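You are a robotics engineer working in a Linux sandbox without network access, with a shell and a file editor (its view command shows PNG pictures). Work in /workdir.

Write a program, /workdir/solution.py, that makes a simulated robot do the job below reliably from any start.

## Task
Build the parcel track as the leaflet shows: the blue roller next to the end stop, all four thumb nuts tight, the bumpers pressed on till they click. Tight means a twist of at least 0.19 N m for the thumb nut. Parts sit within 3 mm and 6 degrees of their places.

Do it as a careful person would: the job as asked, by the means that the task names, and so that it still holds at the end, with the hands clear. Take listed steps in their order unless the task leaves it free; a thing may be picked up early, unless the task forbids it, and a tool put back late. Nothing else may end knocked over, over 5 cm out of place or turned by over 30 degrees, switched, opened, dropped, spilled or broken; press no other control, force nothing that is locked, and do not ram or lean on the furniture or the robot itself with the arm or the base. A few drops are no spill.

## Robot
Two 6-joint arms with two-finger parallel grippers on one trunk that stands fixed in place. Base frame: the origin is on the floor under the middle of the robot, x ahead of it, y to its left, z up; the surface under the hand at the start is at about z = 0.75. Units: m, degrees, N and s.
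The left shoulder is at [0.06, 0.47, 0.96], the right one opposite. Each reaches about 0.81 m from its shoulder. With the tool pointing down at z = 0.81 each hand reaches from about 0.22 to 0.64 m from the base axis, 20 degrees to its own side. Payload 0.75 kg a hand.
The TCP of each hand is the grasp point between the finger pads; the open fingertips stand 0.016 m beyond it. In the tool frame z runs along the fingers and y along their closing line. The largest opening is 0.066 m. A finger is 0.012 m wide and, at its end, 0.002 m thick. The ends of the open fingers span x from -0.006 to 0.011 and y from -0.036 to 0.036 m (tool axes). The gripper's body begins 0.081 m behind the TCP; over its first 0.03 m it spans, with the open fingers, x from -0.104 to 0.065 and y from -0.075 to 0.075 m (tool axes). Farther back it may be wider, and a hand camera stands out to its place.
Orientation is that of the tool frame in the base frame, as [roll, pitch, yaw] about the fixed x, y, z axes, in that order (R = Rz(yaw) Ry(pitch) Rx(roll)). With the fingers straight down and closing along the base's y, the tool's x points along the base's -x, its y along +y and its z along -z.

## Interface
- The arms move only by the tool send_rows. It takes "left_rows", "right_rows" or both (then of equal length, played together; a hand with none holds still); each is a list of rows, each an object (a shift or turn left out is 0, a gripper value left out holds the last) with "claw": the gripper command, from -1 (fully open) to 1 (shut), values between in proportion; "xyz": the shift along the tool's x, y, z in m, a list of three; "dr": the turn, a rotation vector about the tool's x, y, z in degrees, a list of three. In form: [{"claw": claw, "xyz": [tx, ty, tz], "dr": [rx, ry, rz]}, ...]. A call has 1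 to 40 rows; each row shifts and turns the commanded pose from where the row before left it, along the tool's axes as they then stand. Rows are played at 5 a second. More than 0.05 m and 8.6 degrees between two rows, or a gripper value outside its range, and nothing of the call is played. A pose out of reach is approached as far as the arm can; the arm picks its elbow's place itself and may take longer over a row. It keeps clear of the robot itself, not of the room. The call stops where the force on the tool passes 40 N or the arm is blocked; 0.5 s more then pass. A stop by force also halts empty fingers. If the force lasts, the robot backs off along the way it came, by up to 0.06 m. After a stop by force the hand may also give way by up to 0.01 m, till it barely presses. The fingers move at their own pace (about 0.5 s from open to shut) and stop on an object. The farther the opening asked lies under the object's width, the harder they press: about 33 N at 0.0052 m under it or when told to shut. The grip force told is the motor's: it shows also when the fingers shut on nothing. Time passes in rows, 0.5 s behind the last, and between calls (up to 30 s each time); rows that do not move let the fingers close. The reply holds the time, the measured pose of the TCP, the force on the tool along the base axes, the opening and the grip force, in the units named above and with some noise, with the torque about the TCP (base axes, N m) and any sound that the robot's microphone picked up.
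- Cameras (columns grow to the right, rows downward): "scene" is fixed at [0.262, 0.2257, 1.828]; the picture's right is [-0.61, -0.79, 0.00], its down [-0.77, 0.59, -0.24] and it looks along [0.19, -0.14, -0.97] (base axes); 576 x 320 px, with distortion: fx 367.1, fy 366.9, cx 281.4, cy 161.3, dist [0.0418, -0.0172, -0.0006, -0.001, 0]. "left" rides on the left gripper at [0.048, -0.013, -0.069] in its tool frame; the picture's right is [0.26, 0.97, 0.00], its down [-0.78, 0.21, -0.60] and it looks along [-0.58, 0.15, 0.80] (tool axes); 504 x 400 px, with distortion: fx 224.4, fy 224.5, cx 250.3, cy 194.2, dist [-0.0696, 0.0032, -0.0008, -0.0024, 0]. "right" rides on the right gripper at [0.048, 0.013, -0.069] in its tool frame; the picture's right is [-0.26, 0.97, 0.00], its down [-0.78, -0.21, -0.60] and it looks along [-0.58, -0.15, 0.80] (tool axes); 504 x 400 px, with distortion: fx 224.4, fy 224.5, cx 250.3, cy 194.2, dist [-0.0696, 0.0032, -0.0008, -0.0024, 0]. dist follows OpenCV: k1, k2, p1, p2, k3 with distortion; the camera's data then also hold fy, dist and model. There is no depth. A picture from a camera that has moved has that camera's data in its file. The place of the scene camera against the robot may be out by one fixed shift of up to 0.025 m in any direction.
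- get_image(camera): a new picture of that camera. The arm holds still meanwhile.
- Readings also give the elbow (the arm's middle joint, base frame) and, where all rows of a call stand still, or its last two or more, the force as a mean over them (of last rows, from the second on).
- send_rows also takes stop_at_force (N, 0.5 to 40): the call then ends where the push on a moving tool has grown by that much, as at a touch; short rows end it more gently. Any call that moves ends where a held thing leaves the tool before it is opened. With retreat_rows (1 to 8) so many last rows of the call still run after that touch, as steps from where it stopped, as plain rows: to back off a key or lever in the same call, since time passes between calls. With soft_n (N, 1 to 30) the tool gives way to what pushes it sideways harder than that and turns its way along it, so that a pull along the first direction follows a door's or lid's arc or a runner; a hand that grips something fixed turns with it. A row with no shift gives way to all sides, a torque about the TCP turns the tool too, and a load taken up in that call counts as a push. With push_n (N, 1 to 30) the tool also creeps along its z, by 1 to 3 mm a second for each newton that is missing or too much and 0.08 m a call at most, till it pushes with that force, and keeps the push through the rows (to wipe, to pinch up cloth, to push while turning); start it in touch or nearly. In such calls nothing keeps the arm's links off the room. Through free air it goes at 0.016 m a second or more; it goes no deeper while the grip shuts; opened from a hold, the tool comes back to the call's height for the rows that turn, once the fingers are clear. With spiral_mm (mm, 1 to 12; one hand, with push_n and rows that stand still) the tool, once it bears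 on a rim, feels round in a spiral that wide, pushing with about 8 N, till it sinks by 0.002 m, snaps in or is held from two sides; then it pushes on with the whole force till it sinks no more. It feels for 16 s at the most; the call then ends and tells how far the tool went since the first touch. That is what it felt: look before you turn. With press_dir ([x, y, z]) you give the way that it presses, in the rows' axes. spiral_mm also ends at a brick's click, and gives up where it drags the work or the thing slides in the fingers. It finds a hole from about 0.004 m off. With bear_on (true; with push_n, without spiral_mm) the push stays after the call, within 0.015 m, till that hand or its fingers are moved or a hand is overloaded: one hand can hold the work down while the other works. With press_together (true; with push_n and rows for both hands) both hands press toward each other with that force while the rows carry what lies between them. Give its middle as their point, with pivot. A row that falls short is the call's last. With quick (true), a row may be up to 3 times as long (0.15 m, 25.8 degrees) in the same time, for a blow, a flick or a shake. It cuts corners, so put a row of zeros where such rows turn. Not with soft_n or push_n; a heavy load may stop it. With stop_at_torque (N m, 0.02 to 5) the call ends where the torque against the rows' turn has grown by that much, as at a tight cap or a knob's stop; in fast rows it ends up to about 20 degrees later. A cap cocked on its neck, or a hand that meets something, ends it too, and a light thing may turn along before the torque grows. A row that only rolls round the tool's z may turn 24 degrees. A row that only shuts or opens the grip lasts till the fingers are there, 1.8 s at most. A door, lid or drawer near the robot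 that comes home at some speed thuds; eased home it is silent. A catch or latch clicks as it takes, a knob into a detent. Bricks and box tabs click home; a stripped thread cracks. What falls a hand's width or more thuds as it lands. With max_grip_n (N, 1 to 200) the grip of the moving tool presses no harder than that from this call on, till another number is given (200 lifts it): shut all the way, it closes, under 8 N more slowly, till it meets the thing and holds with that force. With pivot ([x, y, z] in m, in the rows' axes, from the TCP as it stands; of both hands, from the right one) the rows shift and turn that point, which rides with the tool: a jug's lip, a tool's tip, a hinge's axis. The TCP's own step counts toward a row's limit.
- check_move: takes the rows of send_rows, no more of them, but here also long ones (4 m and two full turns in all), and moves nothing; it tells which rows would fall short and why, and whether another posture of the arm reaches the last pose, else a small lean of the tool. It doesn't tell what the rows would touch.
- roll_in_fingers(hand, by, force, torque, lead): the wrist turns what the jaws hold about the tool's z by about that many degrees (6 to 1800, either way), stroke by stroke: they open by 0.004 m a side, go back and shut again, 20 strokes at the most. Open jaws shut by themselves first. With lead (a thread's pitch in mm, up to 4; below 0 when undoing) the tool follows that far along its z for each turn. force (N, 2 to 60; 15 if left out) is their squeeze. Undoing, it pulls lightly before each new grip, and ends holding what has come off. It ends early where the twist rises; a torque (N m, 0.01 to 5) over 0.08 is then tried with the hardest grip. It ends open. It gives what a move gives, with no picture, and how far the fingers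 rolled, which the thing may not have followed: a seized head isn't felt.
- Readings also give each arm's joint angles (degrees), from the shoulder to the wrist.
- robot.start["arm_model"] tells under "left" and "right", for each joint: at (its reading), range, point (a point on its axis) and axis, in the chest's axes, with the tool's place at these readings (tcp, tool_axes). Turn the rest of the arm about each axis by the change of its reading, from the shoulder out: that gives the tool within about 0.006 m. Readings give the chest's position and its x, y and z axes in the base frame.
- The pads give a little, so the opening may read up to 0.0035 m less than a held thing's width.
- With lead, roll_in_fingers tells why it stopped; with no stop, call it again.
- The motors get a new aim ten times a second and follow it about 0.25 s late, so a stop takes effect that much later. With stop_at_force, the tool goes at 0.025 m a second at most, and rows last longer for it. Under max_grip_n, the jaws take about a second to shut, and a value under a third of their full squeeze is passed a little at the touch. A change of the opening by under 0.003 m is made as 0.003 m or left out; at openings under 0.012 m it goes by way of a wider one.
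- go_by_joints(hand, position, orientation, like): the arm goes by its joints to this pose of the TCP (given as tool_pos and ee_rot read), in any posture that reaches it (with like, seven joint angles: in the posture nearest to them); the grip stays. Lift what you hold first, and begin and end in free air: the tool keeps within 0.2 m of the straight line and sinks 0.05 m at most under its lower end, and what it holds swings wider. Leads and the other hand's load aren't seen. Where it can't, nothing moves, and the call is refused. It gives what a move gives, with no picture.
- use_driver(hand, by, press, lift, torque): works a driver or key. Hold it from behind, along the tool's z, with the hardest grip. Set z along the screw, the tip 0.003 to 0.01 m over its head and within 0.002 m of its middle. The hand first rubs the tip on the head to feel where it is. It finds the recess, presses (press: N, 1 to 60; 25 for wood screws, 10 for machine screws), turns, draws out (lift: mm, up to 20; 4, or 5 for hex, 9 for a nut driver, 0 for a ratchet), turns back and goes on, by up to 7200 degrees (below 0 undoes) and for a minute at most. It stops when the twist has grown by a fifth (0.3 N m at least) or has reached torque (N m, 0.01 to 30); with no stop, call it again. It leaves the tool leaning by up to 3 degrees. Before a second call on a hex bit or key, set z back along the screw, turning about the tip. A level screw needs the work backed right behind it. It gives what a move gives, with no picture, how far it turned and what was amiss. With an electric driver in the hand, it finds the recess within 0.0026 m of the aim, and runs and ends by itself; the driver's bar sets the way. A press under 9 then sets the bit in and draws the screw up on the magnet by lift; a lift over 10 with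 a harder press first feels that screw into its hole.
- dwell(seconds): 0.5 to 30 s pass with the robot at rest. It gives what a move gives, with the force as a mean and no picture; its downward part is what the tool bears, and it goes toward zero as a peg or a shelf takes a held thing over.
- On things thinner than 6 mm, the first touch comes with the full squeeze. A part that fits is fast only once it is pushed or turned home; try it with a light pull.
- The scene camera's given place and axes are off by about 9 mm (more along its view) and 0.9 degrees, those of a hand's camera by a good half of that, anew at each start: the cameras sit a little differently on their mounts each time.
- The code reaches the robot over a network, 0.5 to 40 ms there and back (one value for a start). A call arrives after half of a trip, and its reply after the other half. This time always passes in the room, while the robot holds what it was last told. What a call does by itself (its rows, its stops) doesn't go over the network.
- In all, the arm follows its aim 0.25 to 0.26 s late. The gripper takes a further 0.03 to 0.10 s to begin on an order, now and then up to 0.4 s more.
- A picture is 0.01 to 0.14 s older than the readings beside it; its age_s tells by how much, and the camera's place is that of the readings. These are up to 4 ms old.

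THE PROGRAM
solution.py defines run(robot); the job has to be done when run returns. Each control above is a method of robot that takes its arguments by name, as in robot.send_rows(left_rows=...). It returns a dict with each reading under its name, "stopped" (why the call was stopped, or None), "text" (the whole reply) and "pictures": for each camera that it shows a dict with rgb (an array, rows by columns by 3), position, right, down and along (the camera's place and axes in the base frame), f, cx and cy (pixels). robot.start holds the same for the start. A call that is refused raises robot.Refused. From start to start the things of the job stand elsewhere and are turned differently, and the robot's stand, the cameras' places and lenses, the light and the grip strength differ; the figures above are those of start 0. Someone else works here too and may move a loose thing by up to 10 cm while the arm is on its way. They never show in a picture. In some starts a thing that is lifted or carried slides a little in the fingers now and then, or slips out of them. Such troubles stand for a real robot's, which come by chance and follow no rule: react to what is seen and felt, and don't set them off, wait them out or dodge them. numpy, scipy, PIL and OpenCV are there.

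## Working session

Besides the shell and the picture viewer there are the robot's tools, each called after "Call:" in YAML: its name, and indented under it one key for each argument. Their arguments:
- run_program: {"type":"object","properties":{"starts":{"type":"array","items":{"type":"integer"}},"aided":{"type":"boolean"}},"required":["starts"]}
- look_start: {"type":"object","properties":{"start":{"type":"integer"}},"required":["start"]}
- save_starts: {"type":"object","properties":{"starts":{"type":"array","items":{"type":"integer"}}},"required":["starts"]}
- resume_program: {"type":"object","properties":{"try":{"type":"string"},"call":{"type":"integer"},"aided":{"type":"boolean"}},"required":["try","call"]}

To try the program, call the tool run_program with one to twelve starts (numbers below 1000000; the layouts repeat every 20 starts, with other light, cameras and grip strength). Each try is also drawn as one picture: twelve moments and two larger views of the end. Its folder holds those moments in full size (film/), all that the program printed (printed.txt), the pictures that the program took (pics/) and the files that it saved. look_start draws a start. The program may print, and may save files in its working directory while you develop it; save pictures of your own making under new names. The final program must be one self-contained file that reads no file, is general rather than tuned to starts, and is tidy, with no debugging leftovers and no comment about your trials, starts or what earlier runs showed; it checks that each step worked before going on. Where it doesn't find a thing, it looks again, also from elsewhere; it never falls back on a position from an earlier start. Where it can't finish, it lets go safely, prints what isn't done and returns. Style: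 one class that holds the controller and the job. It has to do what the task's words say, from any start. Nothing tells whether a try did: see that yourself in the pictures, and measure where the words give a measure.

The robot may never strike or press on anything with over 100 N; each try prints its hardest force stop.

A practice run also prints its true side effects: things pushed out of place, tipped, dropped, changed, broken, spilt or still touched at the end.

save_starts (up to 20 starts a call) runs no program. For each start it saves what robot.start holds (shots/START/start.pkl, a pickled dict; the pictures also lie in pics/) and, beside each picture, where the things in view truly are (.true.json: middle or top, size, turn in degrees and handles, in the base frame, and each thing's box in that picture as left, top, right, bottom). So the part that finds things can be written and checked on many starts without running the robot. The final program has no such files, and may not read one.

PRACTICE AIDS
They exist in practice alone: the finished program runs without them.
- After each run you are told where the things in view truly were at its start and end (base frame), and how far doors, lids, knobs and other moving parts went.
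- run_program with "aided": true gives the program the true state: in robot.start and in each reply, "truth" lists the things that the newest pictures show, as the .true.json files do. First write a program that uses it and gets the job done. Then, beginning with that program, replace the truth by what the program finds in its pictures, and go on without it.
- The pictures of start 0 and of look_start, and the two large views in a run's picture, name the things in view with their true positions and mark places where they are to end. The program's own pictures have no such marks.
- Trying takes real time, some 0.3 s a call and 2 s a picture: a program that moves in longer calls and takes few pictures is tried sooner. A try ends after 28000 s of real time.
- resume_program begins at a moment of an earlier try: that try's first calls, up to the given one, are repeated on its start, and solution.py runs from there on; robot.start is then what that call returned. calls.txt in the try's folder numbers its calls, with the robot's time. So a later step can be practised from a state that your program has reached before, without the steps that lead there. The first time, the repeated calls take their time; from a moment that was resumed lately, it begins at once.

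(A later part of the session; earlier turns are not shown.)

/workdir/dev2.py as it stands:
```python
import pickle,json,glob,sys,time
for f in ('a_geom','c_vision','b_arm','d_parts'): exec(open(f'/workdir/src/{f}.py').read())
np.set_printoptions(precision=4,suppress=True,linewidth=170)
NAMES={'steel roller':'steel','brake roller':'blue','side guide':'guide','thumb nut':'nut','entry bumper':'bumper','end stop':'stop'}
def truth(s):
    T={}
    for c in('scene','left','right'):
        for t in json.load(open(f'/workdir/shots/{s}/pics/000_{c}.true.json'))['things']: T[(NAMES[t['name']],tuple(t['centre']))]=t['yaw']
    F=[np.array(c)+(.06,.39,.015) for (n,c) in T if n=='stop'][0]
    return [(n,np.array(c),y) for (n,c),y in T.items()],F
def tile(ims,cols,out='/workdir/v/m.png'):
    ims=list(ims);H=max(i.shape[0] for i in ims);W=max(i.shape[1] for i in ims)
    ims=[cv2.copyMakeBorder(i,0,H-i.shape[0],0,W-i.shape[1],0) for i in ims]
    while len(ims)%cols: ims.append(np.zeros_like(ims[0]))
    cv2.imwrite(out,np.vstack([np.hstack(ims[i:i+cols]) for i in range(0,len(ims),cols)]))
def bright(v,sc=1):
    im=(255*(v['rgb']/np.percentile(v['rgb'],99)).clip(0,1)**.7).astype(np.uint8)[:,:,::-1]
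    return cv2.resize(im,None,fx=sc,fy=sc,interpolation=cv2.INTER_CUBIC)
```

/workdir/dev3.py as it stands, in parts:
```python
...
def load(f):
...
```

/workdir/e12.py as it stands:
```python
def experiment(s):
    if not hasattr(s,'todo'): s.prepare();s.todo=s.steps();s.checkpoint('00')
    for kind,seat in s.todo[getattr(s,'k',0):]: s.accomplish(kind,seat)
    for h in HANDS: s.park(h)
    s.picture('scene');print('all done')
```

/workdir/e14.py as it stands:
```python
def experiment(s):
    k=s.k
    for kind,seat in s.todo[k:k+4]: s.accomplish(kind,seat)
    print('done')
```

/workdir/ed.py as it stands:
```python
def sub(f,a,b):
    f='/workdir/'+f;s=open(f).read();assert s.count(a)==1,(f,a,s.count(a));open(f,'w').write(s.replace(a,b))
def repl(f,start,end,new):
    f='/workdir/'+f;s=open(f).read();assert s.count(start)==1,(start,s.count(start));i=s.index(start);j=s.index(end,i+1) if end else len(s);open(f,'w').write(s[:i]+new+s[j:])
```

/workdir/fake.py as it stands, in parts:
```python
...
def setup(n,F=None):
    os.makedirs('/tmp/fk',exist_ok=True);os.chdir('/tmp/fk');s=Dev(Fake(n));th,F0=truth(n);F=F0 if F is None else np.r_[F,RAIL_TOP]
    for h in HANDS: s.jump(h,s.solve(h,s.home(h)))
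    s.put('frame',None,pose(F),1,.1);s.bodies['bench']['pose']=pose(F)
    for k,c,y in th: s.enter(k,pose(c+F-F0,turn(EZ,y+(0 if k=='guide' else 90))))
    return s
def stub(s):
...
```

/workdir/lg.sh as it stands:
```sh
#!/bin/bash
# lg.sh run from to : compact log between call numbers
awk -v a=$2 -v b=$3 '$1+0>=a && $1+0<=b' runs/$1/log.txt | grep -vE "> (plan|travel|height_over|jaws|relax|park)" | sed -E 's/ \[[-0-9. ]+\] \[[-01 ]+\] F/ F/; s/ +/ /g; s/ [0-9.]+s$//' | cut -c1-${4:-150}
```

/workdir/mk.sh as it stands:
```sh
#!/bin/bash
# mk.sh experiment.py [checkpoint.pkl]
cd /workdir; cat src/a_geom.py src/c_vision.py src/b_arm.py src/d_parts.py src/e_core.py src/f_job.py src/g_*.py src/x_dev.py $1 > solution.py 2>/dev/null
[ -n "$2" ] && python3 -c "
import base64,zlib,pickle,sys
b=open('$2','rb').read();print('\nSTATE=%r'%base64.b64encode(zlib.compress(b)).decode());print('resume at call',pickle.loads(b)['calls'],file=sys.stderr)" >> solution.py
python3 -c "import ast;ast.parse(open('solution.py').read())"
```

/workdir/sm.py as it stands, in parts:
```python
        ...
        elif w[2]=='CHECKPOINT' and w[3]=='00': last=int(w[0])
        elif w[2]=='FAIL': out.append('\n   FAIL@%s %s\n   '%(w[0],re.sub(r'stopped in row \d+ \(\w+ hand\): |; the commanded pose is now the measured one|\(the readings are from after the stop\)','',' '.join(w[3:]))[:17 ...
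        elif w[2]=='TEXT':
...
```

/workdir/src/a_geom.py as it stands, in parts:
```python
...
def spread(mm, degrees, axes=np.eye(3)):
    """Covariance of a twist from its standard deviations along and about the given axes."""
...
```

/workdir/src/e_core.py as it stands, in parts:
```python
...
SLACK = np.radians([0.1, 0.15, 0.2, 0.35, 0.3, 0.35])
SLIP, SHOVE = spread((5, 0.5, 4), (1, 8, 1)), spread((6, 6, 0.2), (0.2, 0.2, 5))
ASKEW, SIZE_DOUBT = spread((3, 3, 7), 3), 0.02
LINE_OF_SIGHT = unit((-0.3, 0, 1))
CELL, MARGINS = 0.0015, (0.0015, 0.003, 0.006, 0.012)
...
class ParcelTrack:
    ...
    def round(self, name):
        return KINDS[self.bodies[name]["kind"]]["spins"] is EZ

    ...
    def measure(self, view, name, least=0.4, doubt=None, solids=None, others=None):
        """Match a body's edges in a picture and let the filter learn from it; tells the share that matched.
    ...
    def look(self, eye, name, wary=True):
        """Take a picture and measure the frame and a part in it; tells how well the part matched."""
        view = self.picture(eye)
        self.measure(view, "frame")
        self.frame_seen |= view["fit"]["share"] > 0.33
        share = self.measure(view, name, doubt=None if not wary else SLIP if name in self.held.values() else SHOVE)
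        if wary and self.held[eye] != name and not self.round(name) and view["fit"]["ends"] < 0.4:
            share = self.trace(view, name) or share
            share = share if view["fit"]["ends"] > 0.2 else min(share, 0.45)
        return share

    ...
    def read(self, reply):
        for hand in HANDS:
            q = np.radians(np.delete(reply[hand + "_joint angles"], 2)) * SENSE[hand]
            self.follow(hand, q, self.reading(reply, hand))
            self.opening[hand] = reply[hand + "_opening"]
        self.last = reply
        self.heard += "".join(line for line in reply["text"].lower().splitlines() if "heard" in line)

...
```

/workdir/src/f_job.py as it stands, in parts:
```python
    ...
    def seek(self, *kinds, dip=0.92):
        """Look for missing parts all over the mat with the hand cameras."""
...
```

```bash
cd /workdir && ./lg.sh 025_start75 362 470 118 | grep -vE "> (comes_up|park)|frame (ok|NO)" | awk '{$2="";print}' | head -130
```

```text
362  op 0.0262 0.1 F [-2.8, 0.8, -0.5] [0.07, -0.07, 0.03] at [0.5293 0.0834 0.827 ]
363  drive l 6 [0.2 -0.6 0.5|-0.1 0.1 0.2] F [2.5, -1.9, -4.6]
363  > confirm left guide 2
364  v122 r guide 2 ok 0.84 204 [-0.3 -0.7 0.0|-0.1 -0.6 -0.1] far 1.3 [-3.1 -0.7 -0.1]
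364  > sits guide 2
364  sits True [ 0.3 0.1 0.1 -0.3 0.1 0.2]
365  drive r 26 [-0.2 1.2 0.3|0.1 -0.4 0.0] F [5.4, -1.8, -0.1]
365  DONE guide 2 {'centre': [0.534, 0.059, 0.811], 'yaw': 90.0, 'tilt': 0, 'foot_top_z': [0.804, 0.818]}
365  CHECKPOINT 10
365  STEP 11 nut [ 0.076 -0.115 0.023] 0
365  > fit_nut nut 1
365  > spanner nut 1
365  spanner right lean 55.0 [-0.0059 0. 0.0102] 6.901970348236236 [-322.5 -347.5] [-322.5 -347.5]
365  > take right nut 1
366  drive l 27 [-0.4 0.1 0.4|0.0 -0.4 -0.3] F [6.0, 2.1, -0.1]
366  > pick right nut 1
366  > seize right nut 1
367  drive r 26 [-0.9 -0.6 -1.6|-0.5 -0.0 0.3] F [-4.2, -5.6, 2.3]
368  v123 r nut 1 ok 0.65 83 [0.6 -3.2 0.7|-0.4 -0.2 -0.2] far 1.8 [-4. -0.4 0. ]
368  > grip right nut 1
369  drive r 2 [-0.2 -0.9 -1.2|-0.4 0.3 0.1] F [-6.8, -7.0, 2.8]
370  drive r 5 [-0.2 -2.0 -0.2|-0.4 0.1 -0.0] F [-5.8, -6.8, 3.7]
371  drive r 1 [0.9 -0.2 -0.6|0.0 -0.0 0.1] F [-0.4, -0.5, 1.4]
372  op 0.0243 33.4 F [-4.8, -5.8, 2.4] [0.09, -0.09, 0.16] at [ 0.4979 -0.196 0.7765]
373  drive r 4 [-0.9 -0.5 -1.2|-0.3 0.3 -0.1] F [6.7, 8.4, -5.7]
373  > start_nut right nut 1
373  > line_up right nut 1 0.0095
374  drive r 38 [1.0 -0.6 6.3|0.4 -0.5 0.0] F [-1.5, -0.4, 2.9]
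375  v124 r nut 1 ok 0.48 58 [-1.0 -0.7 -1.0|0.0 0.1 0.0] far 1.3 [-4.2 -2.6 -0.3]
376  drive r 2 [0.7 -0.3 5.6|0.5 -0.4 -0.4] F [-11.6, -8.0, 1.7]
377  drive r 3 [2.1 0.9 7.2|0.7 -0.5 -0.4] F [-6.8, -3.7, 1.4]
378  drive r 2 [-0.3 0.5 -1.1|0.1 0.4 -0.0] F [3.4, 1.6, 1.2]
379  v125 r nut 1 ok 0.50 64 [-0.5 -0.4 0.1|0.1 -0.1 0.0] far 0.8 [-4.1 -2.4 -0.9]
380  drive r 5 [0.0 -0.1 3.8|0.1 0.0 -0.0] F [-6.1, -5.1, 7.4]
381  drive r 4 [1.1 -0.2 4.8|0.0 -0.5 0.3] F [-11.6, -9.4, 4.5]
382  drive r 2 [2.7 2.3 10.1|0.6 -1.2 0.1] F [6.3, 6.0, -5.1]
383  drive r 2 [1.5 0.9 8.6|0.6 -0.8 -0.1] F [13.2, 11.8, -3.5]
384  drive r 4 [0.6 0.1 -3.0|0.2 -0.0 0.1] F [-0.6, 1.6, 0.3]
385  v126 r nut 1 ok 0.60 65 [-0.5 -0.4 0.1|-0.4 0.6 -0.0] far 0.7 [-4.3 -3. -0.3]
386  drive r 1 [0.4 -0.2 -0.5|0.1 0.3 0.1] F [16.9, 8.0, -4.7]
387  drive r 4 [0.5 -0.7 4.2|-0.3 0.1 0.2] F [-11.1, -5.4, 6.9]
388  drive r 4 [1.6 -0.8 4.9|0.3 -0.5 0.2] F [-9.6, -9.9, 4.7]
389  drive r 2 [0.7 2.9 4.9|0.2 -0.5 0.2] F [0.6, -0.7, -4.9]
390  drive r 2 [0.6 0.2 2.4|0.1 -0.0 -0.1] F [-0.3, 0.1, -4.9]
391  drive r 4 [1.9 -2.0 -0.5|-0.2 -0.2 -0.3] F [-11.8, -5.2, 1.9]
392  v127 r nut 1 ok 0.56 60 [-0.0 0.0 0.2|-0.4 0.6 -0.0] far 0.6 [-3.9 -2.5 0.2]
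393  drive r 1 [0.8 0.2 2.2|0.2 -0.2 -0.2] F [14.9, 7.6, -4.7]
394  drive r 5 [-0.3 -0.1 2.8|-0.1 -0.0 -0.1] F [-3.9, -2.5, 5.3]
395  drive r 4 [0.0 0.2 3.1|-0.1 -0.5 0.4] F [-12.4, -10.3, 5.9]
396  drive r 2 [1.9 1.6 5.8|0.3 -0.6 0.1] F [5.1, 3.5, -4.3]
397  drive r 2 [-0.0 0.4 0.4|-0.1 -0.1 0.3] F [3.2, 2.7, -5.5]
398  drive r 4 [-0.2 1.2 -1.6|-0.1 0.1 -0.2] F [-1.4, -0.4, 0.4]
399  v128 r nut 1 ok 0.54 72 [-1.8 -1.4 0.5|7.2 -10.0 -0.1] far 1.6 SHIFTED [-4.8 -2.7 0.7]
399  FAIL 11 nut the right arm cannot reach there ['fit_nut', 'start_nut', 'settle', 'glide', 'line', 'reach']
400  op 0.0262 0.1 F [2.1, -0.2, 2.0] [-0.06, 0.16, -0.02] at [0.2985 0.5612 0.9503]
401  op 0.0361 0.0 F [-0.1, -0.5, 0.5] [0.03, 0.06, 0.0] at [0.2986 0.5609 0.9502]
402  op 0.0243 32.8 F [8.9, 4.6, -2.9] [0.01, 0.03, 0.0] at [ 0.6781 -0.0592 0.8489]
403  drive r 2 [-0.1 -0.0 0.6|0.0 -0.0 0.0] F [9.9, 4.6, -4.8]
404  drive r 6 [-0.1 -0.7 -0.6|0.0 0.1 -0.3] F [2.3, 1.0, -5.3]
404  > set_down right nut 1
405  drive r 21 [-1.2 -1.3 -1.2|-0.2 0.4 0.3] F [-2.3, -6.8, 2.3]
406  v129 r nut 1 ok 0.56 68 [-2.1 -0.6 0.8|0.1 -0.2 -0.0] far 1.9 [-6.1 -1.4 3.7]
407  drive r 1 [-0.5 -1.4 -0.7|-0.2 0.3 0.1] F [-3.4, -8.9, 2.5]
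408  drive r 8 [1.0 0.2 6.0|-0.3 -0.3 0.1] F [-7.1, -13.9, 9.5]
408  > release right nut 1
409  op 0.0243 33.3 F [-0.5, -0.3, -1.4] [0.14, -0.07, 0.12] at [0.3954 0.0987 0.7805]
410  op 0.0361 0.0 F [0.7, 0.0, -1.3] [0.14, -0.06, 0.14] at [0.3953 0.0983 0.7805]
411  drive r 6 [0.3 -0.8 -0.8|-0.2 -0.2 -0.1] F [5.4, 13.4, -5.8]
412  v130 r nut 1 ok 0.85 98 [0.7 -1.1 0.2|0.1 -0.2 -0.0] far 0.8 [-5.6 -1.3 0.2]
413  drive r 35 [-0.5 1.2 0.2|-0.0 -0.1 0.0] F [5.0, -1.6, 0.3]
413  > survey
414  > spot
414  v131 s bumper 1 ok 1.00 27 [-1.6 -0.8 -0.0|-0.0 0.0 -0.0] far 0.4 [-4.2 -1.9 -0. ]
414  v131 s bumper 2 ok 1.00 32 [-1.4 -0.6 -0.0|-0.0 0.0 -0.0] far 0.3 [-4. -2.2 -0. ]
414  v131 s nut 1 ok 0.79 26 [-0.9 1.1 -0.0|-0.0 -0.0 -0.0] far 0.3 [-3.8 -0.4 -0. ]
414  v131 s nut 2 ok 0.76 25 [-0.5 1.3 -0.1|0.0 0.0 0.0] far 0.3 [-3.5 -0.7 -0. ]
414  v131 s nut 3 ok 0.79 27 [-0.6 0.6 -0.0|-0.0 -0.0 -0.0] far 0.2 [-3.6 -1.4 -0. ]
414  v131 s nut 4 ok 0.59 17 [-1.7 0.4 0.0|0.0 0.0 0.0] far 0.4 [-3.1 -0.1 -0. ]
414  STEP 11 nut [ 0.076 -0.115 0.023] 1
414  > fit_nut nut 1
414  > spanner nut 1
414  spanner right lean 55.0 [-0.0059 0. 0.0102] 6.909833430566571 [-322.5 -347.5] [-322.5 -347.5]
414  > take right nut 1
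414  > pick right nut 1
414  > seize right nut 1
415  drive r 29 [-3.7 0.7 -1.3|0.4 0.7 -0.2] F [-11.4, -1.2, 3.8]
416  v132 r nut 1 ok 0.50 68 [0.5 -0.6 0.2|0.1 -0.0 0.0] far 1.0 [-3.4 -0.6 -0. ]
416  > face right 0.16
417  drive r 38 [-0.4 -0.1 1.6|-0.0 -0.1 -0.2] F [1.6, 1.4, 3.6]
417  face right dist 160 [ 0.71 -0.15 -0.69] [ 36. 34. 88. -32. 41. 72.]
418  v133 r nut 1 ok 0.99 90 [-0.6 -0.1 -0.4|0.1 0.0 -0.1] far 1.5 [-3.5 -0.7 -0.1]
419  drive r 38 [-0.5 1.1 0.9|0.4 -0.1 -0.0] F [-0.2, -0.4, 1.7]
420  v134 r nut 1 ok 0.49 65 [0.1 -0.0 0.1|0.1 -0.0 0.0] far 0.6 [-3.4 -0.7 -0.1]
420  > grip right nut 1
421  drive r 2 [-2.1 -1.4 -1.8|-0.0 0.5 -0.0] F [-11.0, -2.2, 4.0]
422  drive r 1 [-1.2 0.0 -2.5|0.0 0.3 -0.2] F [-9.2, -1.5, 3.6]
423  drive r 1 [1.0 0.8 1.6|0.2 0.0 -0.2] F [2.9, 0.1, -3.2]
424  drive r 5 [-1.0 0.3 -1.4|0.0 0.2 0.2] F [-9.1, -1.9, 3.4]
425  drive r 1 [0.1 -0.1 -0.5|0.2 0.1 0.0] F [9.0, 1.3, -3.7]
426  op 0.0243 33.1 F [11.7, 2.2, 0.8] [0.05, 0.08, 0.16] at [ 0.5781 -0.2066 0.7766]
427  drive r 4 [0.2 0.7 -2.1|0.2 0.3 -0.1] F [13.6, 2.8, -5.8]
427  > start_nut right nut 1
427  > line_up right nut 1 0.0095
428  drive r 30 [0.3 2.0 1.9|0.3 -0.2 0.3] F [1.5, 0.8, 2.9]
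429  v135 r nut 1 ok 0.45 49 [-0.5 -0.4 -0.5|0.3 0.1 0.0] far 0.8 [-1.2 -0.8 0. ]
430  drive r 3 [0.2 -0.7 -0.9|-0.0 0.1 -0.1] F [-2.6, -1.6, 2.1]
431  v136 r nut 1 ok 0.42 46 [-0.2 -0.2 0.0|-0.0 0.2 -0.0] far 0.5 [-2.1 -0.5 0.1]
432  TEXT send_rows ['stops so far: 1, the hardest at 40 N', 'stopped in row 7 (right hand): the force on the tool
432  BELIEVE right [-0. 1.6 0.2 0.6 -0.7 -0.8]
432  drive r 5 [-0.0 0.0 2.3|-0.2 0.0 0.1] F [8.6, 3.7, -1.2]
433  TEXT send_rows ['stops so far: 1, the hardest at 40 N'] None
433  drive r 4 [0.3 -0.6 2.9|0.5 0.2 -0.4] F [-14.1, -12.5, -4.2]
434  TEXT send_rows ['stops so far: 1, the hardest at 40 N'] None
434  drive r 2 [-0.3 0.2 -4.6|0.1 0.1 -0.2] F [19.2, 16.5, -19.5]
435  TEXT send_rows ['stops so far: 1, the hardest at 40 N'] None
435  op 0.0243 32.7 F [14.4, 10.9, -13.0] [-0.08, 0.33, -0.06] at [ 0.6778 -0.0576 0.8439]
436  TEXT send_rows ['stops so far: 1, the hardest at 40 N'] None
436  op 0.0361 0.0 F [3.3, 3.6, -4.1] [0.1, -0.01, 0.03] at [ 0.6797 -0.0563 0.8541]
436  > screw right nut 1
437  TEXT send_rows ['stops so far: 1, the hardest at 40 N'] None
437  BELIEVE right [-0.2 -1.1 -0.5 0.2 -0.2 -0.3]
437  drive r 4 [6.0 0.5 23.6|1.1 -2.0 -0.1] F [-0.4, 0.6, 1.1]
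438  v137 r nut 1 ok 0.59 81 [-0.3 -0.3 0.1|0.1 -0.1 -0.0] far 1.2 [-2.6 -1.2 -0. ]
438  NUT {'centre': [0.686, -0.055, 0.833], 'yaw': 176.0, 'tilt': 0, 'foot_top_z': [0.824, 0.842]} 25 at [ 0.6834 -
439  TEXT send_rows ['stops so far: 1, the hardest at 40 N'] None
439  BELIEVE right [ 0. -0.4 0.2 -0.2 0.1 0.4]
439  drive r 6 [-0.5 0.3 3.8|0.2 0.1 -0.1] F [-4.6, -2.3, 2.5]
440  TEXT send_rows ['stops so far: 1, the hardest at 40 N'] None
440  drive r 4 [0.8 -0.4 3.3|0.4 -0.1 -0.3] F [-10.4, -7.4, 1.7]
440  tw 0.13 turned 51 [0.15, 0.18, 0.13] [-10.4, -7.4, 1.7] 0.0243
```

```bash
cd /workdir && grep -hE "spanner (left|right)" runs/025_start{111,83}/log.txt | cut -c1-120; ./lg.sh 025_start111 690 745 118 | grep -vE "> (comes_up|park)|frame (ok|NO)" | awk '{$2="";print}' | head -75
```

```text
471 983   spanner right lean 45.0 [-0.0046  0.      0.0113] 2.521280495582641 [-297.5 -370. ] [-322.5 -367.5]
607 1274   spanner right lean 5.0 [0.0017 0.     0.0122] 1.0419493726851632 [-242.5 -392.5] [-255. -300.]
703 1510   spanner left lean 55.0 [-0.0059  0.      0.0102] 3.748744679864582 [ -7.5 -55. ] [-10. -55.]
924 1929   spanner left lean 25.0 [-0.0015  0.      0.0125] 1.2536414015027106 [-335. -465.] [-407.5 -452.5]
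420 828   spanner right lean 30.0 [-0.0023  0.      0.0124] 1.3516835292839273 [-275. -395.] [-285. -330.]
517 1075   spanner right lean 0.0 [0.0025 0.     0.012 ] 1.021993331595889 [-245. -395.] [-255. -300.]
604 1299   spanner left lean 52.5 [-0.0056  0.      0.0105] 2.96637808858417 [ -7.5 -67.5] [-17.5 -62.5]
779 1660   spanner left lean 25.0 [-0.0015  0.      0.0125] 1.188207428454869 [-337.5 -475. ] [-415. -460.]
793 1695   spanner left lean 25.0 [-0.0015  0.      0.0125] 1.2302345946342648 [-340.  -472.5] [-410. -455.]
690  drive r 1 [0.1 -1.3 1.6|-0.3 0.0 0.2] F [9.3, 5.5, 1.1]
690  tw -0.03 turned 2134 [0.05, 0.51, -0.03] [9.3, 5.5, 1.1] 0.0243
691  drive r 1 [-0.0 -1.1 1.5|-0.2 0.1 0.5] F [1.9, 1.9, -1.3]
691  tw 0.07 turned 2142 [0.2, -0.02, 0.07] [1.9, 1.9, -1.3] 0.0243
692  drive r 2 [-0.3 -1.0 1.5|-0.2 0.3 1.2] F [6.8, 4.4, 0.1]
692  tw 0.12 turned 2149 [-0.17, -0.04, 0.12] [6.8, 4.4, 0.1] 0.0243
693  drive r 6 [1.4 0.2 -0.7|0.1 0.1 0.2] F [-3.6, -2.0, 0.9]
694  v209 r nut 2 ok 0.76 86 [-0.3 -1.3 1.0|-0.0 0.1 -0.0] far 1.7 [ 4.1 -0.8 0.1]
694  NUT {'centre': [0.533, -0.155, 0.827], 'yaw': -45.0, 'tilt': 0, 'foot_top_z': [0.818, 0.836]} 2149 at [ 0.537
695  drive r 1 [0.9 0.2 -0.5|-0.0 -0.2 -0.1] F [9.6, 6.2, -1.8]
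696  drive r 1 [0.2 -0.5 -0.4|-0.2 -0.2 1.2] F [13.2, 7.6, -0.2]
696  tw 0.16 turned 2155 [0.0, 0.33, 0.16] [13.2, 7.6, -0.2] 0.0247
697  drive r 2 [0.1 -0.6 -0.4|-0.1 0.0 1.9] F [6.4, 3.2, -0.2]
697  tw 0.28 turned 2162 [-0.05, -0.24, 0.28] [6.4, 3.2, -0.2] 0.0247
698  drive r 2 [-0.1 -0.4 -0.6|-0.0 -0.1 2.1] F [12.6, 8.0, -0.3]
698  tw 0.31 turned 2169 [-0.09, 0.33, 0.31] [12.6, 8.0, -0.3] 0.0247
699  drive r 2 [-0.2 0.9 -0.4|-0.0 -0.4 1.5] F [6.5, 4.0, 0.1]
699  tw 0.23 turned 2177 [0.19, -0.16, 0.23] [6.5, 4.0, 0.1] 0.0243
700  drive r 2 [-0.4 0.6 -0.5|-0.1 -0.4 2.2] F [12.6, 7.9, 0.4]
700  tw 0.35 turned 2184 [-0.06, 0.36, 0.35] [12.6, 7.9, 0.4] 0.0243
701  op 0.0361 0.0 F [4.9, 3.2, -2.7] [0.17, -0.14, 0.01] at [ 0.5371 -0.1534 0.8388]
702  drive r 6 [-0.3 -0.2 0.0|-0.1 0.1 0.1] F [2.5, 0.9, -4.2]
702  > confirm right nut 2
703  v210 r nut 2 ok 0.78 79 [-0.4 -0.1 0.0|-0.1 -0.2 0.0] far 0.6 [ 3.8 -0.5 -0.1]
703  > sits nut 2
703  sits True [ 0.3 0.1 0.1 -0.3 0.1 0. ]
703  DONE nut 2 {'centre': [0.533, -0.155, 0.827], 'yaw': -66.0, 'tilt': 0, 'foot_top_z': [0.818, 0.836]}
703  CHECKPOINT 12
703  STEP 13 nut [0.076 0.115 0.023] 0
703  > fit_nut nut 4
703  > spanner nut 4
703  spanner left lean 55.0 [-0.0059 0. 0.0102] 3.748744679864582 [ -7.5 -55. ] [-10. -55.]
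703  > take left nut 4
703  plan 0.1 grasp [ 2. 0. 12.] tool z [ 0. 0. -1.] q [ 22. 25. 115. -1. 41. 5.]
703  > pick right nut 4
703  > seize right nut 4
704  drive r 17 [-0.0 -0.2 0.4|-0.2 -0.3 -0.1] F [0.4, -0.1, 3.7]
705  v211 r nut 4 ok 0.90 90 [1.2 -0.6 0.2|-0.1 -0.1 0.1] far 1.4 [ 2.6 -0.3 0. ]
705  > grip right nut 4
706  drive r 2 [-0.3 -0.4 -0.6|-0.1 0.1 -0.1] F [-1.0, 0.1, 1.9]
707  drive r 5 [0.2 0.2 0.4|0.2 -0.0 0.1] F [1.2, 1.5, 2.1]
708  op 0.0247 33.6 F [1.2, 0.6, 7.1] [-0.02, 0.28, -0.08] at [ 0.4063 -0.3313 0.7791]
709  drive r 4 [-0.8 -0.3 1.0|0.0 -0.1 0.2] F [1.6, 0.0, -5.4]
709  > set_down right nut 4
710  drive r 12 [-1.2 0.5 -0.4|-0.0 0.1 0.2] F [-5.6, -5.8, 1.5]
711  v212 r nut 4 ok 0.72 79 [0.3 0.1 0.1|0.0 -0.1 -0.0] far 0.2 [2.1 0.2 0.6]
712  drive r 8 [0.1 0.2 2.5|0.1 0.0 0.2] F [0.1, 0.3, 13.7]
712  > release right nut 4
713  op 0.0247 32.7 F [-0.5, -1.2, -0.3] [0.04, -0.14, 0.05] at [ 0.4021 -0.1178 0.7794]
714  op 0.0357 0.0 F [-2.3, -1.0, -0.9] [0.06, -0.11, 0.04] at [ 0.4021 -0.1177 0.7795]
715  drive r 6 [-0.5 -0.8 -0.2|-0.1 -0.0 -0.0] F [1.0, 0.7, -4.3]
716  v213 r nut 4 ok 0.87 96 [-0.4 -0.5 0.7|-0.3 -0.6 -0.0] far 0.8 [ 1.7 -0.4 0.1]
717  drive r 24 [0.8 -0.9 1.8|-0.1 -0.0 0.2] F [5.2, -2.0, -1.6]
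717  > pick left nut 4
717  > seize left nut 4
718  drive l 37 [0.6 -0.3 1.9|-0.2 -0.2 -0.1] F [-3.6, 8.2, 4.1]
719  v214 l nut 4 ok 0.83 99 [-0.3 0.8 -0.4|0.1 -0.0 0.0] far 1.1 [ 2. -0. -0.3]
719  > grip left nut 4
720  drive l 3 [0.7 -1.5 3.4|-0.4 -0.1 -0.2] F [-1.4, 4.7, 2.9]
721  drive l 1 [0.7 0.6 -1.0|0.1 -0.1 -0.1] F [1.2, 0.3, 1.1]
722  drive l 5 [0.8 1.6 1.0|0.1 -0.2 0.1] F [-4.2, 8.1, 3.8]
723  drive l 1 [1.0 0.9 0.5|0.0 -0.3 -0.0] F [-3.4, 9.9, 4.7]
724  drive l 1 [1.1 0.5 -0.5|-0.0 -0.3 0.0] F [-3.4, 9.9, 2.6]
725  drive l 1 [0.5 -1.0 3.6|-0.2 0.0 -0.2] F [1.5, -5.8, -6.1]
726  op 0.0243 33.4 F [2.1, -4.1, -0.8] [-0.05, 0.09, -0.03] at [ 0.3954 -0.1184 0.7817]
727  drive l 4 [-0.8 -0.8 -0.7|0.1 -0.0 -0.2] F [4.4, -12.0, -6.7]
727  > start_nut left nut 4
727  > line_up left nut 4 0.0095
728  drive l 21 [0.0 -0.9 1.1|-0.3 0.1 0.0] F [-11.2, 8.4, 2.2]
729  v215 l nut 4 ok 0.54 62 [0.9 0.0 -0.3|0.2 1.9 -0.0] far 1.3 [ 3.1 -0.4 0. ]
730  drive l 3 [0.4 -1.4 3.4|-0.3 0.1 -0.1] F [11.0, -10.9, -4.3]
731  drive l 1 [0.3 -1.3 2.3|-0.3 0.1 -0.2] F [11.9, -9.7, -3.7]
732  drive l 1 [0.2 -1.3 2.3|-0.3 0.0 -0.2] F [12.5, -10.7, -4.6]
733  drive l 1 [-0.0 0.5 -1.3|0.1 0.1 0.0] F [-2.7, 2.1, 1.9]
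734  v216 l nut 4 ok 0.67 88 [0.3 0.0 -0.0|0.3 1.3 0.0] far 0.3 SHIFTED [ 2.9 0.1 -0.1]
```

```bash
cd /workdir && python3 - <<'EOF'
from ed import *
sub('src/e_core.py','''        share = self.measure(view, name, doubt=None if not wary else SLIP if name in self.held.values() else SHOVE)
''','''        doubt = SHOVE if name not in self.held.values() else SLIDE if self.round(name) else SLIP
        share = self.measure(view, name, doubt=doubt if wary else None)
''')
sub('src/e_core.py','''SLIP, SHOVE = spread((5, 0.5, 4), (1, 8, 1)), spread((6, 6, 0.2), (0.2, 0.2, 5))
ASKEW, SIZE_DOUBT = spread((3, 3, 7), 3), 0.02
''','''SLIP, SLIDE = spread((5, 0.5, 4), (1, 8, 1)), spread((4, 0.5, 4), (0.5, 2, 0.5))
SHOVE, ASKEW, SIZE_DOUBT = spread((6, 6, 0.2), (0.2, 0.2, 5)), spread((3, 3, 7), 3), 0.02
''')
EOF
./mk.sh e14.py runs/025_start112/ck_15.pkl; grep -h FAIL runs/02[145]_start*/log.txt /dev/null -H | sed -E 's/runs\///; s/\/log.txt:[0-9]+ [0-9]+//; s/\[.*//; s/_start/ /' | cut -c1-100 | awk '{k=$0; if(k!=p) print; p=k}' | head -70; ls runs/025_start112/ck*
```

```text
021 41 FAIL 11 nut the right arm cannot reach there 
021 42 FAIL 12 nut nut 1 is not where it was 
021 44 FAIL 10 guide guide 2 does not go into its place 
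021 45 FAIL 15 bumper the left arm was stopped: stopped in row 3 (left hand): the force on the tool 
021 46 FAIL 3 steel the left arm cannot reach there 
021 47 FAIL 1 steel neither hand can bring steel 1 to its place 
021 50 FAIL 9 guide guide 1 does not go into its place 
021 52 FAIL 6 steel steel 5 is not where it was 
021 53 FAIL 10 guide the left arm was stopped: stopped in row 6 (left hand): the held thing left the
021 55 FAIL 12 nut the right arm was stopped: stopped in row 4 (right hand): the force on the tool p
021 56 FAIL 13 nut nut 3 is not where it was 
024 53 FAIL 11 nut nut 4 is not between the fingers 
024 56 FAIL 12 nut nut 2 is not where it was 
024 64 FAIL 8 stop stop 1 does not go into its place 
024 67 FAIL 8 stop stop 1 does not go into its place 
024 70 FAIL 9 guide the left arm was stopped: stopped in row 6 (left hand): the held thing left the 
024 70 FAIL 10 guide the left arm was stopped: stopped in row 6 (left hand): the held thing left the
024 75 FAIL 11 nut nut 1 is not between the fingers 
024 75 FAIL 14 nut nut 3 is not where it was 
024 75 FAIL 14 nut neither hand can get at nut 3 
024 75 FAIL 14 nut nut 3 is not where it was 
024 75 FAIL 14 nut the left arm was stopped: stopped in row 6 (left hand): the force on the tool pas
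024 75 FAIL 14 nut nut 3 is not where it was 
024 75 FAIL 14 nut the right arm was stopped: stopped in row 7 (right hand): the force on the tool p
024 78 FAIL 9 guide guide 1 does not go into its place 
024 78 FAIL let_go there is no room to put guide 1 down 
024 83 FAIL 8 stop stop 1 is not where it was 
024 83 FAIL 8 stop stop 1 does not go into its place 
024 83 FAIL 8 stop no stop is to be found 
025 100 FAIL 16 bumper bumper 2 is not where it was 
025 108 FAIL 5 steel no steel is to be found 
025 109 FAIL 14 nut nut 3 is not where it was 
025 111 FAIL 5 steel steel 5 does not sit in its place 
025 112 FAIL 16 bumper bumper 1 does not click 
025 112 FAIL 16 bumper no bumper is to be found 
025 117 FAIL 9 guide the left arm was stopped: stopped in row 8 (left hand): the held thing left the
025 119 FAIL 6 steel no steel is to be found 
025 133 FAIL 10 guide guide 2 is not where it was 
025 75 FAIL 11 nut the right arm cannot reach there 
025 78 FAIL 14 nut nut 4 is not where it was 
025 83 FAIL 14 nut nut 1 is not where it was 
runs/025_start112/ck_00.pkl
runs/025_start112/ck_01.pkl
runs/025_start112/ck_02.pkl
runs/025_start112/ck_03.pkl
runs/025_start112/ck_04.pkl
runs/025_start112/ck_05.pkl
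runs/025_start112/ck_06.pkl
runs/025_start112/ck_07.pkl
runs/025_start112/ck_08.pkl
runs/025_start112/ck_09.pkl
runs/025_start112/ck_10.pkl
runs/025_start112/ck_11.pkl
runs/025_start112/ck_12.pkl
runs/025_start112/ck_13.pkl
runs/025_start112/ck_14.pkl
runs/025_start112/ck_15.pklresume at call 791
```

```bash
cd /workdir && for r in 021_start53 024_start70 025_start117; do grep -n "held thing left" runs/$r/log.txt | grep FAIL | cut -c1-400 | sed -E 's/stopped in row/row/; s/the commanded pose is now the measured one//' ; done; n=$(grep "FAIL" runs/025_start117/log.txt | head -1 | cut -d' ' -f1); ./lg.sh 025_start117 $((n-9)) $((n+1)) 200
```

```text
642:271 516 FAIL 10 guide the left arm was stopped: row 6 (left hand): the held thing left the tool;  ['fit_long', 'fetch', 'pick', 'glide', 'drive', 'drive', 'send', 'send']
814:350 603 FAIL 9 guide the left arm was stopped: row 6 (left hand): the held thing left the tool;  ['fit_long', 'fetch', 'pick', 'glide', 'drive', 'drive', 'send', 'send']
880:365 635 FAIL 9 guide the left arm was stopped: row 6 (left hand): the held thing left the tool;  ['fit_long', 'thread', 'line_up', 'travel', 'drive', 'drive', 'send', 'send']
1011:414 718 FAIL 10 guide the left arm was stopped: row 6 (left hand): the held thing left the tool;  ['fit_long', 'fetch', 'pick', 'glide', 'drive', 'drive', 'send', 'send']
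730:287 566 FAIL 9 guide the left arm was stopped: row 8 (left hand): the held thing left the tool;  ['fit_long', 'thread', 'line_up', 'travel', 'drive', 'drive', 'send', 'send']
278 536 v106 l frame ok 0.61 151 [0.0 -0.1 -0.0|-0.0 -0.0 -0.0] far 0.4
278 536 v106 l stop 1 ok 0.97 116 [0.2 0.7 0.5|0.5 0.1 0.1] far 1.2 [-0.2 3.6 0. ]
278 536 > sits stop 1
278 536 sits True [-0.2 0.1 0.3 0.2 0.1 0.1]
279 544 drive l 28 [-0.9 0.4 1.2|0.2 -0.2 -0.0] F [5.2, 1.7, 1.3]
279 544 DONE stop 1 {'centre': [0.511, -0.122, 0.809], 'yaw': -90.0, 'tilt': 0, 'foot_top_z': [0.778, 0.84]}
279 544 CHECKPOINT 08
279 544 STEP 9 guide [0.076 0. 0.007] 0
279 544 > fit_long guide 1
279 544 > fetch guide 1
279 544 plan 5.1 grasp [-30. 0. 12.] tool z [ 0. -0.64 -0.77] q [-41. 36. 107. -73. 28. 112.]
279 544 plan 3.6 grasp [-46. 0. 13.] tool z [ 0. -0.34 -0.94] q [-45. 34. 100. -24. 32. 63.]
279 544 plan 7.2 grasp [-65. 6. 6.] tool z [ 0.64 0.35 -0.69] q [ 45. 56. 56. -30. 26. -37.]
279 544 plan 3.3 grasp [-46. 0. 13.] tool z [-0. 0.34 -0.94] q [ 52. 46. 75. 17. 44. -55.]
279 544 plan 3.7 grasp [-50. 0. 12.] tool z [ 0. -0.64 -0.77] q [-25. 57. 50. -40. 60. 80.]
280 550 drive r 25 [0.9 0.4 1.1|0.0 -0.5 0.2] F [5.7, -3.0, 0.0]
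280 550 > pick left guide 1
280 550 > seize left guide 1
281 557 drive l 29 [0.3 0.5 0.1|-0.0 -0.1 -0.1] F [-0.7, 0.3, 2.6]
282 557 v107 l frame ok 0.56 136 [0.3 -1.5 0.2|-0.1 -0.2 -0.1] far 1.3
282 557 v107 l guide 1 ok 0.87 151 [-1.5 0.2 0.2|-0.1 -0.0 0.0] far 2.1 [-0.3 2.8 0. ]
282 557 > grip left guide 1
283 559 drive l 2 [0.7 -0.2 0.3|-0.0 -0.0 0.0] F [-0.6, 2.0, 2.0]
284 560 drive l 5 [0.2 -0.1 0.5|-0.0 0.0 -0.1] F [-3.0, 3.6, 3.5]
285 562 op 0.0143 29.0 F [-2.0, 3.2, 3.9] [0.02, 0.13, -0.13] at [0.3719 0.0826 0.7778]
286 563 drive l 4 [-0.5 -0.8 -0.8|0.1 0.1 -0.1] F [4.2, -4.1, -5.9]
286 563 > thread left guide 1 0.0095
286 563 > line_up left guide 1 0.0095
287 563 TEXT send_rows ['stopped in row 8 (left hand): the held thing left the tool; the commanded pose is now the measured one'] stopped in row 8 (left hand): the held thing left the tool; the comman
287 566 BELIEVE left [ 1. -4.1 -4.9 13.7 5.9 -16.1]
287 566 FAIL 9 guide the left arm was stopped: stopped in row 8 (left hand): the held thing left the tool; the commanded pose is now the measured one ['fit_long', 'thread', 'line_up', 'travel', 'drive
288 567 op 0.0182 0.1 F [-1.5, 0.2, 0.2] [0.03, 0.06, -0.02] at [ 0.2994 -0.5594 0.9505]
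```

Call:
resume_program:
  try: "025_start112"
  call: 791
  aided: true

```text
start 112: the program ran to its end; ended at 1856 s after 47 calls; force stops 0; side effects: none; picture: runs/026_start112/film.png
truly, at the start (base frame, m): steel roller middle [0.449, 0.295, 0.771], turned 0.0 degrees; steel roller middle [0.245, 0.295, 0.771], turned 0.0 degrees; steel roller middle [0.5, 0.295, 0.771], turned 0.0 degrees; steel roller middle [0.296, 0.295, 0.771], turned 0.0 degrees; steel roller middle [0.551, 0.295, 0.771], turned 0.0 degrees; steel roller middle [0.398, 0.295, 0.771], turned 0.0 degrees; brake roller middle [0.347, 0.295, 0.771], turned 0.0 degrees; end stop middle [0.4, -0.43, 0.789], turned -90.0 degrees; side guide middle [0.322, -0.05, 0.765], turned -90.0 degrees; side guide middle [0.236, -0.093, 0.765], turned -84.0 degrees; entry bumper middle [0.515, -0.3, 0.769], turned -90.0 degrees; thumb nut middle [0.43, -0.3, 0.767], turned -90.0 degrees; thumb nut middle [0.433, -0.371, 0.767], turned 6.0 degrees; entry bumper middle [0.515, -0.362, 0.769], turned -90.0 degrees; thumb nut middle [0.355, -0.3, 0.767], turned -90.0 degrees; thumb nut middle [0.269, -0.405, 0.767], turned 175.0 degrees
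truly, at the end (base frame, m): steel roller middle [0.457, 0.006, 0.796], turned -91.0 degrees; steel roller middle [0.459, -0.086, 0.796], turned -90.0 degrees; steel roller middle [0.458, 0.052, 0.796], turned -91.0 degrees; steel roller middle [0.459, -0.132, 0.796], turned -90.0 degrees; steel roller middle [0.459, 0.098, 0.796], turned -90.0 degrees; steel roller middle [0.458, -0.04, 0.796], turned -90.0 degrees; brake roller middle [0.459, -0.178, 0.796], turned -91.0 degrees; end stop middle [0.458, -0.222, 0.809], turned -90.0 degrees; side guide middle [0.535, -0.04, 0.811], turned -90.0 degrees; side guide middle [0.382, -0.039, 0.811], turned -91.0 degrees; entry bumper middle [0.536, 0.143, 0.815], turned -125.0 degrees; thumb nut middle [0.382, -0.155, 0.827], turned -58.0 degrees; thumb nut middle [0.535, 0.074, 0.827], turned 84.0 degrees; entry bumper middle [0.384, 0.144, 0.815], turned -122.0 degrees; thumb nut middle [0.534, -0.156, 0.827], turned -3.0 degrees; thumb nut middle [0.383, 0.075, 0.827], turned -149.0 degrees
done
```

```bash
cd /workdir; ls runs | tail -2; ./lg.sh 026_start112 0 100 140 | grep -vE "> (comes_up|park)|frame (ok|NO)" | awk '/> thread/{f=1} f{$2="";print}' | head -70
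```

```text
025_start83
026_start112
```

```bash
cd /workdir && head -c 600 runs/026_start112/log.txt; echo; ./lg.sh 026_start112 800 900 140 | grep -vE "> (comes_up|park)|frame (ok|NO)" | awk '/> thread/{f=1} f{$2="";print}' | head -70
```

```text
791 1769 STEP 16 bumper [-0.076  0.184  0.011] 0
791 1769 > fit_bumper bumper 1
791 1769 > plan left bumper 1
791 1769   plan 0.0 grasp [ 2.  0. 10.] tool z [-0.  0. -1.] q [-43.  31.  91.  -6.  58.  31.]
791 1769 > plan right bumper 1
791 1769   plan 1.4 grasp [-3.  0. 11.] tool z [ 0.29  0.49 -0.82] q [64. 59. 44. -5. 40.  4.]
791 1769 > take left bumper 1
791 1769 > plan left bumper 1
791 1769 > plan right bumper 1
791 1769   plan 0.1 grasp [ 2.  0. 10.] tool z [ 0.  0. -1.] q [ 15.  37.  91.  -2.  51. -38.]
791 1769 > park left
791 1769 > travel left
792 1775     drive l 24 [1.1 0.6 0.8|0.
815  > thread left bumper 1 0.017
815  > line_up left bumper 1 0.017
816  drive l 14 [-1.7 -0.2 -0.5|-0.1 -0.2 0.1] F [6.2, -5.8, -2.1]
817  v226 l bumper 1 ok 0.80 86 [-0.3 0.7 0.8|0.2 -0.0 0.0] far 0.9 [ 1.1 5.2 -0.3]
818  drive l 2 [0.7 1.1 0.6|0.1 -0.2 -0.2] F [0.5, -0.3, 1.9]
819  drive l 1 [0.1 0.5 0.1|-0.1 -0.0 -0.1] F [-4.2, 3.3, 1.1]
820  v227 l bumper 1 ok 0.75 75 [-0.3 0.4 0.8|0.0 -0.1 0.0] far 1.1 [1.6 5.7 0.2]
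821  drive l 4 [-0.5 0.5 -0.3|0.1 0.1 -0.1] F [-0.6, 1.6, 2.1]
822  v228 l bumper 1 ok 0.71 73 [-0.3 0.3 0.8|1.3 0.4 -0.0] far 1.3 [1.2 5.7 0.8]
822  height_over 8.9
822  > press left 8
823  op 0.0266 31.1 F [3.8, -4.6, 3.6] [0.08, 0.02, -0.04] at [0.385 0.1487 0.83 ]
823  > press left 12
824  op 0.0266 31.0 F [1.4, -2.2, 10.6] [0.11, 0.13, -0.02] at [0.3849 0.1488 0.8255]
824  > release left bumper 1 frame
825  op 0.0266 31.1 F [-0.8, 1.5, -1.2] [-0.11, -0.05, 0.07] at [0.385 0.1488 0.8257]
826  op 0.0389 0.0 F [-0.7, 1.3, -1.7] [-0.14, -0.07, 0.04] at [0.3852 0.1488 0.8259]
827  drive l 6 [-0.5 0.1 -0.2|-0.1 0.1 0.2] F [0.6, -0.1, -4.5]
827  > push_home left bumper 1
828  v229 l bumper 1 ok 0.77 71 [-0.5 1.1 -0.4|0.7 -0.4 -0.0] far 1.1 [0.6 5.2 1.7]
829  drive l 1 [-0.0 0.4 0.8|0.1 -0.1 -0.1] F [4.5, -4.4, -2.9]
830  drive l 6 [2.1 0.6 1.5|0.1 -0.1 -0.2] F [2.2, -1.3, 7.1]
830  > press left 10
831  op 0.0 23.7 F [1.4, -0.4, 13.4] [0.23, 0.19, -0.06] at [0.3869 0.1513 0.8434]
831  > press left 16
832  op 0.0 24.7 F [-1.1, -0.9, 14.2] [0.2, 0.09, -0.11] at [0.387 0.1513 0.8435]
832  > press left 21
833  op 0.0 24.0 F [-2.0, 1.4, 17.5] [0.11, -0.03, -0.05] at [0.3872 0.1517 0.843 ]
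833  > press left 25
834  TEXT send_rows ['heard: snap'] None
834  op 0.0 23.9 F [0.1, -1.9, 27.6] [-0.05, -0.11, -0.04] at [0.3865 0.1518 0.8423]
835  op 0.0 24.0 F [-1.3, 1.4, -0.3] [-0.02, 0.09, 0.0] at [0.3863 0.1517 0.8426]
836  drive l 5 [1.2 -0.3 -0.2|0.1 -0.1 0.2] F [0.7, -0.7, -4.7]
837  op 0.0659 0.1 F [1.5, -1.2, -3.8] [-0.01, -0.11, -0.01] at [0.3853 0.1499 0.8707]
837  > confirm left bumper 1
838  v230 l bumper 1 ok 0.92 76 [-0.4 0.7 0.4|0.1 0.0 0.0] far 0.8 [0.8 5.6 0.1]
838  > sits bumper 1
838  sits True [ 0.2 0.5 0.1 -0.2 0.5 0.1]
838  DONE bumper 1 {'centre': [0.384, 0.144, 0.815], 'yaw': -122.0, 'tilt': 0, 'foot_top_z': [0.804, 0.826]}
838  CHECKPOINT 16
838  left offset [-1.81 0.33 -0.42 4.95 -0.48 -4.87 0.02 -0.08 0.01 0.21 0.22 0.23] base [-2.0 2.4 -1.0|0.3 -0.2 -0.1] mount [2.2 -2.7 2
838  right offset [-0.92 0.25 -0.02 2.18 1.39 1.74 0. -0. 0. 0. -0. 0. ] base [1.0 2.2 0.7|0.1 -0.1 -0.0] mount [1.4 -3.8 -1.2|-0.1 -0.7
838  frame [458.2 -36.0 804.1|0.0 0.0 -0.9]
```

```bash
cd /workdir && ./lg.sh 025_start117 288 300 130 | grep -v "TEXT" | head -24; grep -B2 -A3 "held thing" runs/025_start117/calls.txt | cut -c1-200 | head; python3 - <<'EOF'
import pickle,numpy as np
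for r in ('021_start53','024_start70','025_start117'):
    S=pickle.load(open(f'runs/{r}/sends.pkl','rb'))
    for i,s in enumerate(S):
        if s['held'] and s['op']<0.004 and i and S[i-1]['op']>0.004 or (s['held'] and s['op']<0.004 and S[i-1]['hand']!=s['hand']): print(r,s['call'],s['held'],s['op'],s['t'])
EOF
```

```text
288 567 op 0.0182 0.1 F [-1.5, 0.2, 0.2] [0.03, 0.06, -0.02] at [ 0.2994 -0.5594 0.9505]
289 568 op 0.028 0.1 F [-1.1, 0.3, 0.3] [0.06, 0.04, 0.0] at [ 0.2994 -0.5594 0.9505]
290 569 op 0.0 22.7 F [1.1, -1.1, -3.2] [0.03, -0.02, -0.06] at [0.3868 0.0751 0.8727]
291 570 op 0.0101 0.0 F [2.4, -2.5, -3.9] [0.0, 0.1, -0.1] at [0.3877 0.0751 0.8745]
292 573 BELIEVE left [ 0. -0.9 -0. -0.6 -0.3 0.4]
292 573 drive l 6 [2.1 -1.9 11.6|-1.3 -1.2 0.3] F [0.9, -0.5, -5.5]
293 579 BELIEVE left [ 0.2 0.3 -0.3 -0.3 -0.2 0.5]
293 579 drive l 26 [2.6 0.8 0.3|-0.2 -0.4 -0.2] F [5.3, 2.2, -0.2]
294 580 BELIEVE left [-0.3 0.3 -0. 0.2 0.1 -0.3]
294 580 > survey
295 580 v108 s frame ok 0.57 392 [-0.5 0.3 0.7|-0.1 -0.1 -0.0] far 1.0
295 580 > spot
295 580 v108 s guide 1 ok 0.95 145 [2.1 0.3 -0.2|0.0 -0.1 0.6] far 0.6 [-0. 1.9 0. ]
295 580 v108 s guide 2 ok 0.95 146 [0.1 0.9 -0.1|0.0 -0.1 -2.0] far 0.6 [-0.4 2.4 0. ]
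295 580 v108 s bumper 1 ok 1.00 31 [-0.8 0.2 -0.1|0.0 -0.0 -0.0] far 0.2 [ 1.2 4.1 -0. ]
295 580 v108 s bumper 2 ok 1.00 30 [-1.0 -0.5 -0.1|0.0 -0.0 -0.0] far 0.3 [ 0.9 3.9 -0. ]
295 580 v108 s nut 1 ok 1.00 36 [-0.3 0.2 -0.0|0.0 -0.0 -0.0] far 0.1 [ 1.3 1.9 -0. ]
295 580 v108 s nut 2 ok 0.94 34 [-0.5 1.4 -0.1|0.0 -0.0 0.0] far 0.3 [ 1.1 2.9 -0. ]
295 580 v108 s nut 3 ok 0.90 38 [0.2 -0.6 -0.0|-0.0 -0.0 0.0] far 0.1 [ 1.8 3. -0. ]
295 580 v108 s nut 4 ok 0.95 35 [-0.5 -0.5 -0.0|0.0 0.0 -0.0] far 0.2 [ 2.1 1.6 -0. ]
295 580 STEP 9 guide [0.076 0. 0.007] 1
295 580 > fit_long guide 1
295 580 > fetch guide 1
295 580 plan 5.1 grasp [-30. 0. 12.] tool z [ 0.01 -0.64 -0.77] q [-45. 30. 121. -89. 26. 127.]
024_start70 353 guide 1 0.0 605.7
024_start70 368 guide 2 0.0 637.7
024_start70 417 guide 2 0.0 721.1
025_start117 290 guide 1 0.0 569.1
```

```bash
cd /workdir && export OMP_NUM_THREADS=1; ./mk.sh e12.py; (python3 fake.py 3 & python3 fake.py 13; wait); python3 - <<'EOF'
# seek tour offline: reachability of the viewpoints
import sys;sys.argv=['x']
exec(open('/workdir/fake.py').read().split("if __name__")[0])
for n in (8,13,10):
    s=setup(n);stub(s);s.logf=open('/tmp/fk/logseek.txt','w');s.missing=lambda *a:['steel'];s.measure=lambda *a:0;s.spot=lambda *a:0
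    for dip in (.92,.75,.98): s.seek(dip=dip)
    s.logf.close();print(n,[l.split('face',1)[1].strip()[:32] for l in open('/tmp/fk/logseek.txt') if '    face' in l][:8],sum('NONE' in l for l in open('/tmp/fk/logseek.txt')))
EOF
```

```text
all done
13 cpu 34 sim 1683 686
all done
3 cpu 41 sim 1563 571
8 ['left dist 260 [ 0.36 -0.26 -0.89', 'left dist 260 [ 0.41 -0.18 -0.89', 'left dist 260 [ 0.3  -0.33 -0.89', 'left dist 260 [ 0.36 -0.26 -0.89', 'right dist 260 [ 0.44  0.09 -0.8', 'right dist 260 [ 0.44  0.09 -0.8', 'right dist 260 [ 0.3   0.33 -0.8', 'right dist 260 [ 0.36  0.26 -0.8'] 0
13 ['left dist 260 [ 0.44 -0.09 -0.89', 'left dist 260 [ 0.44 -0.09 -0.89', 'left dist 260 [ 0.36 -0.26 -0.89', 'left dist 260 [ 0.41 -0.18 -0.89', 'right dist 260 [ 0.41  0.18 -0.8', 'right dist 260 [ 0.41  0.18 -0.8', 'right dist 260 [ 0.3   0.33 -0.8', 'right dist 260 [ 0.48  0.35 -0.8'] 0
10 ['left dist 260 [ 0.44 -0.09 -0.89', 'left dist 260 [ 0.44 -0.09 -0.89', 'left dist 260 [ 0.3  -0.33 -0.89', 'left dist 260 [ 0.36 -0.26 -0.89', 'right dist 260 [ 0.36  0.26 -0.8', 'right dist 260 [ 0.41  0.18 -0.8', 'right dist 260 [ 0.22  0.39 -0.8', 'right dist 260 [ 0.3   0.33 -0.8'] 0
```

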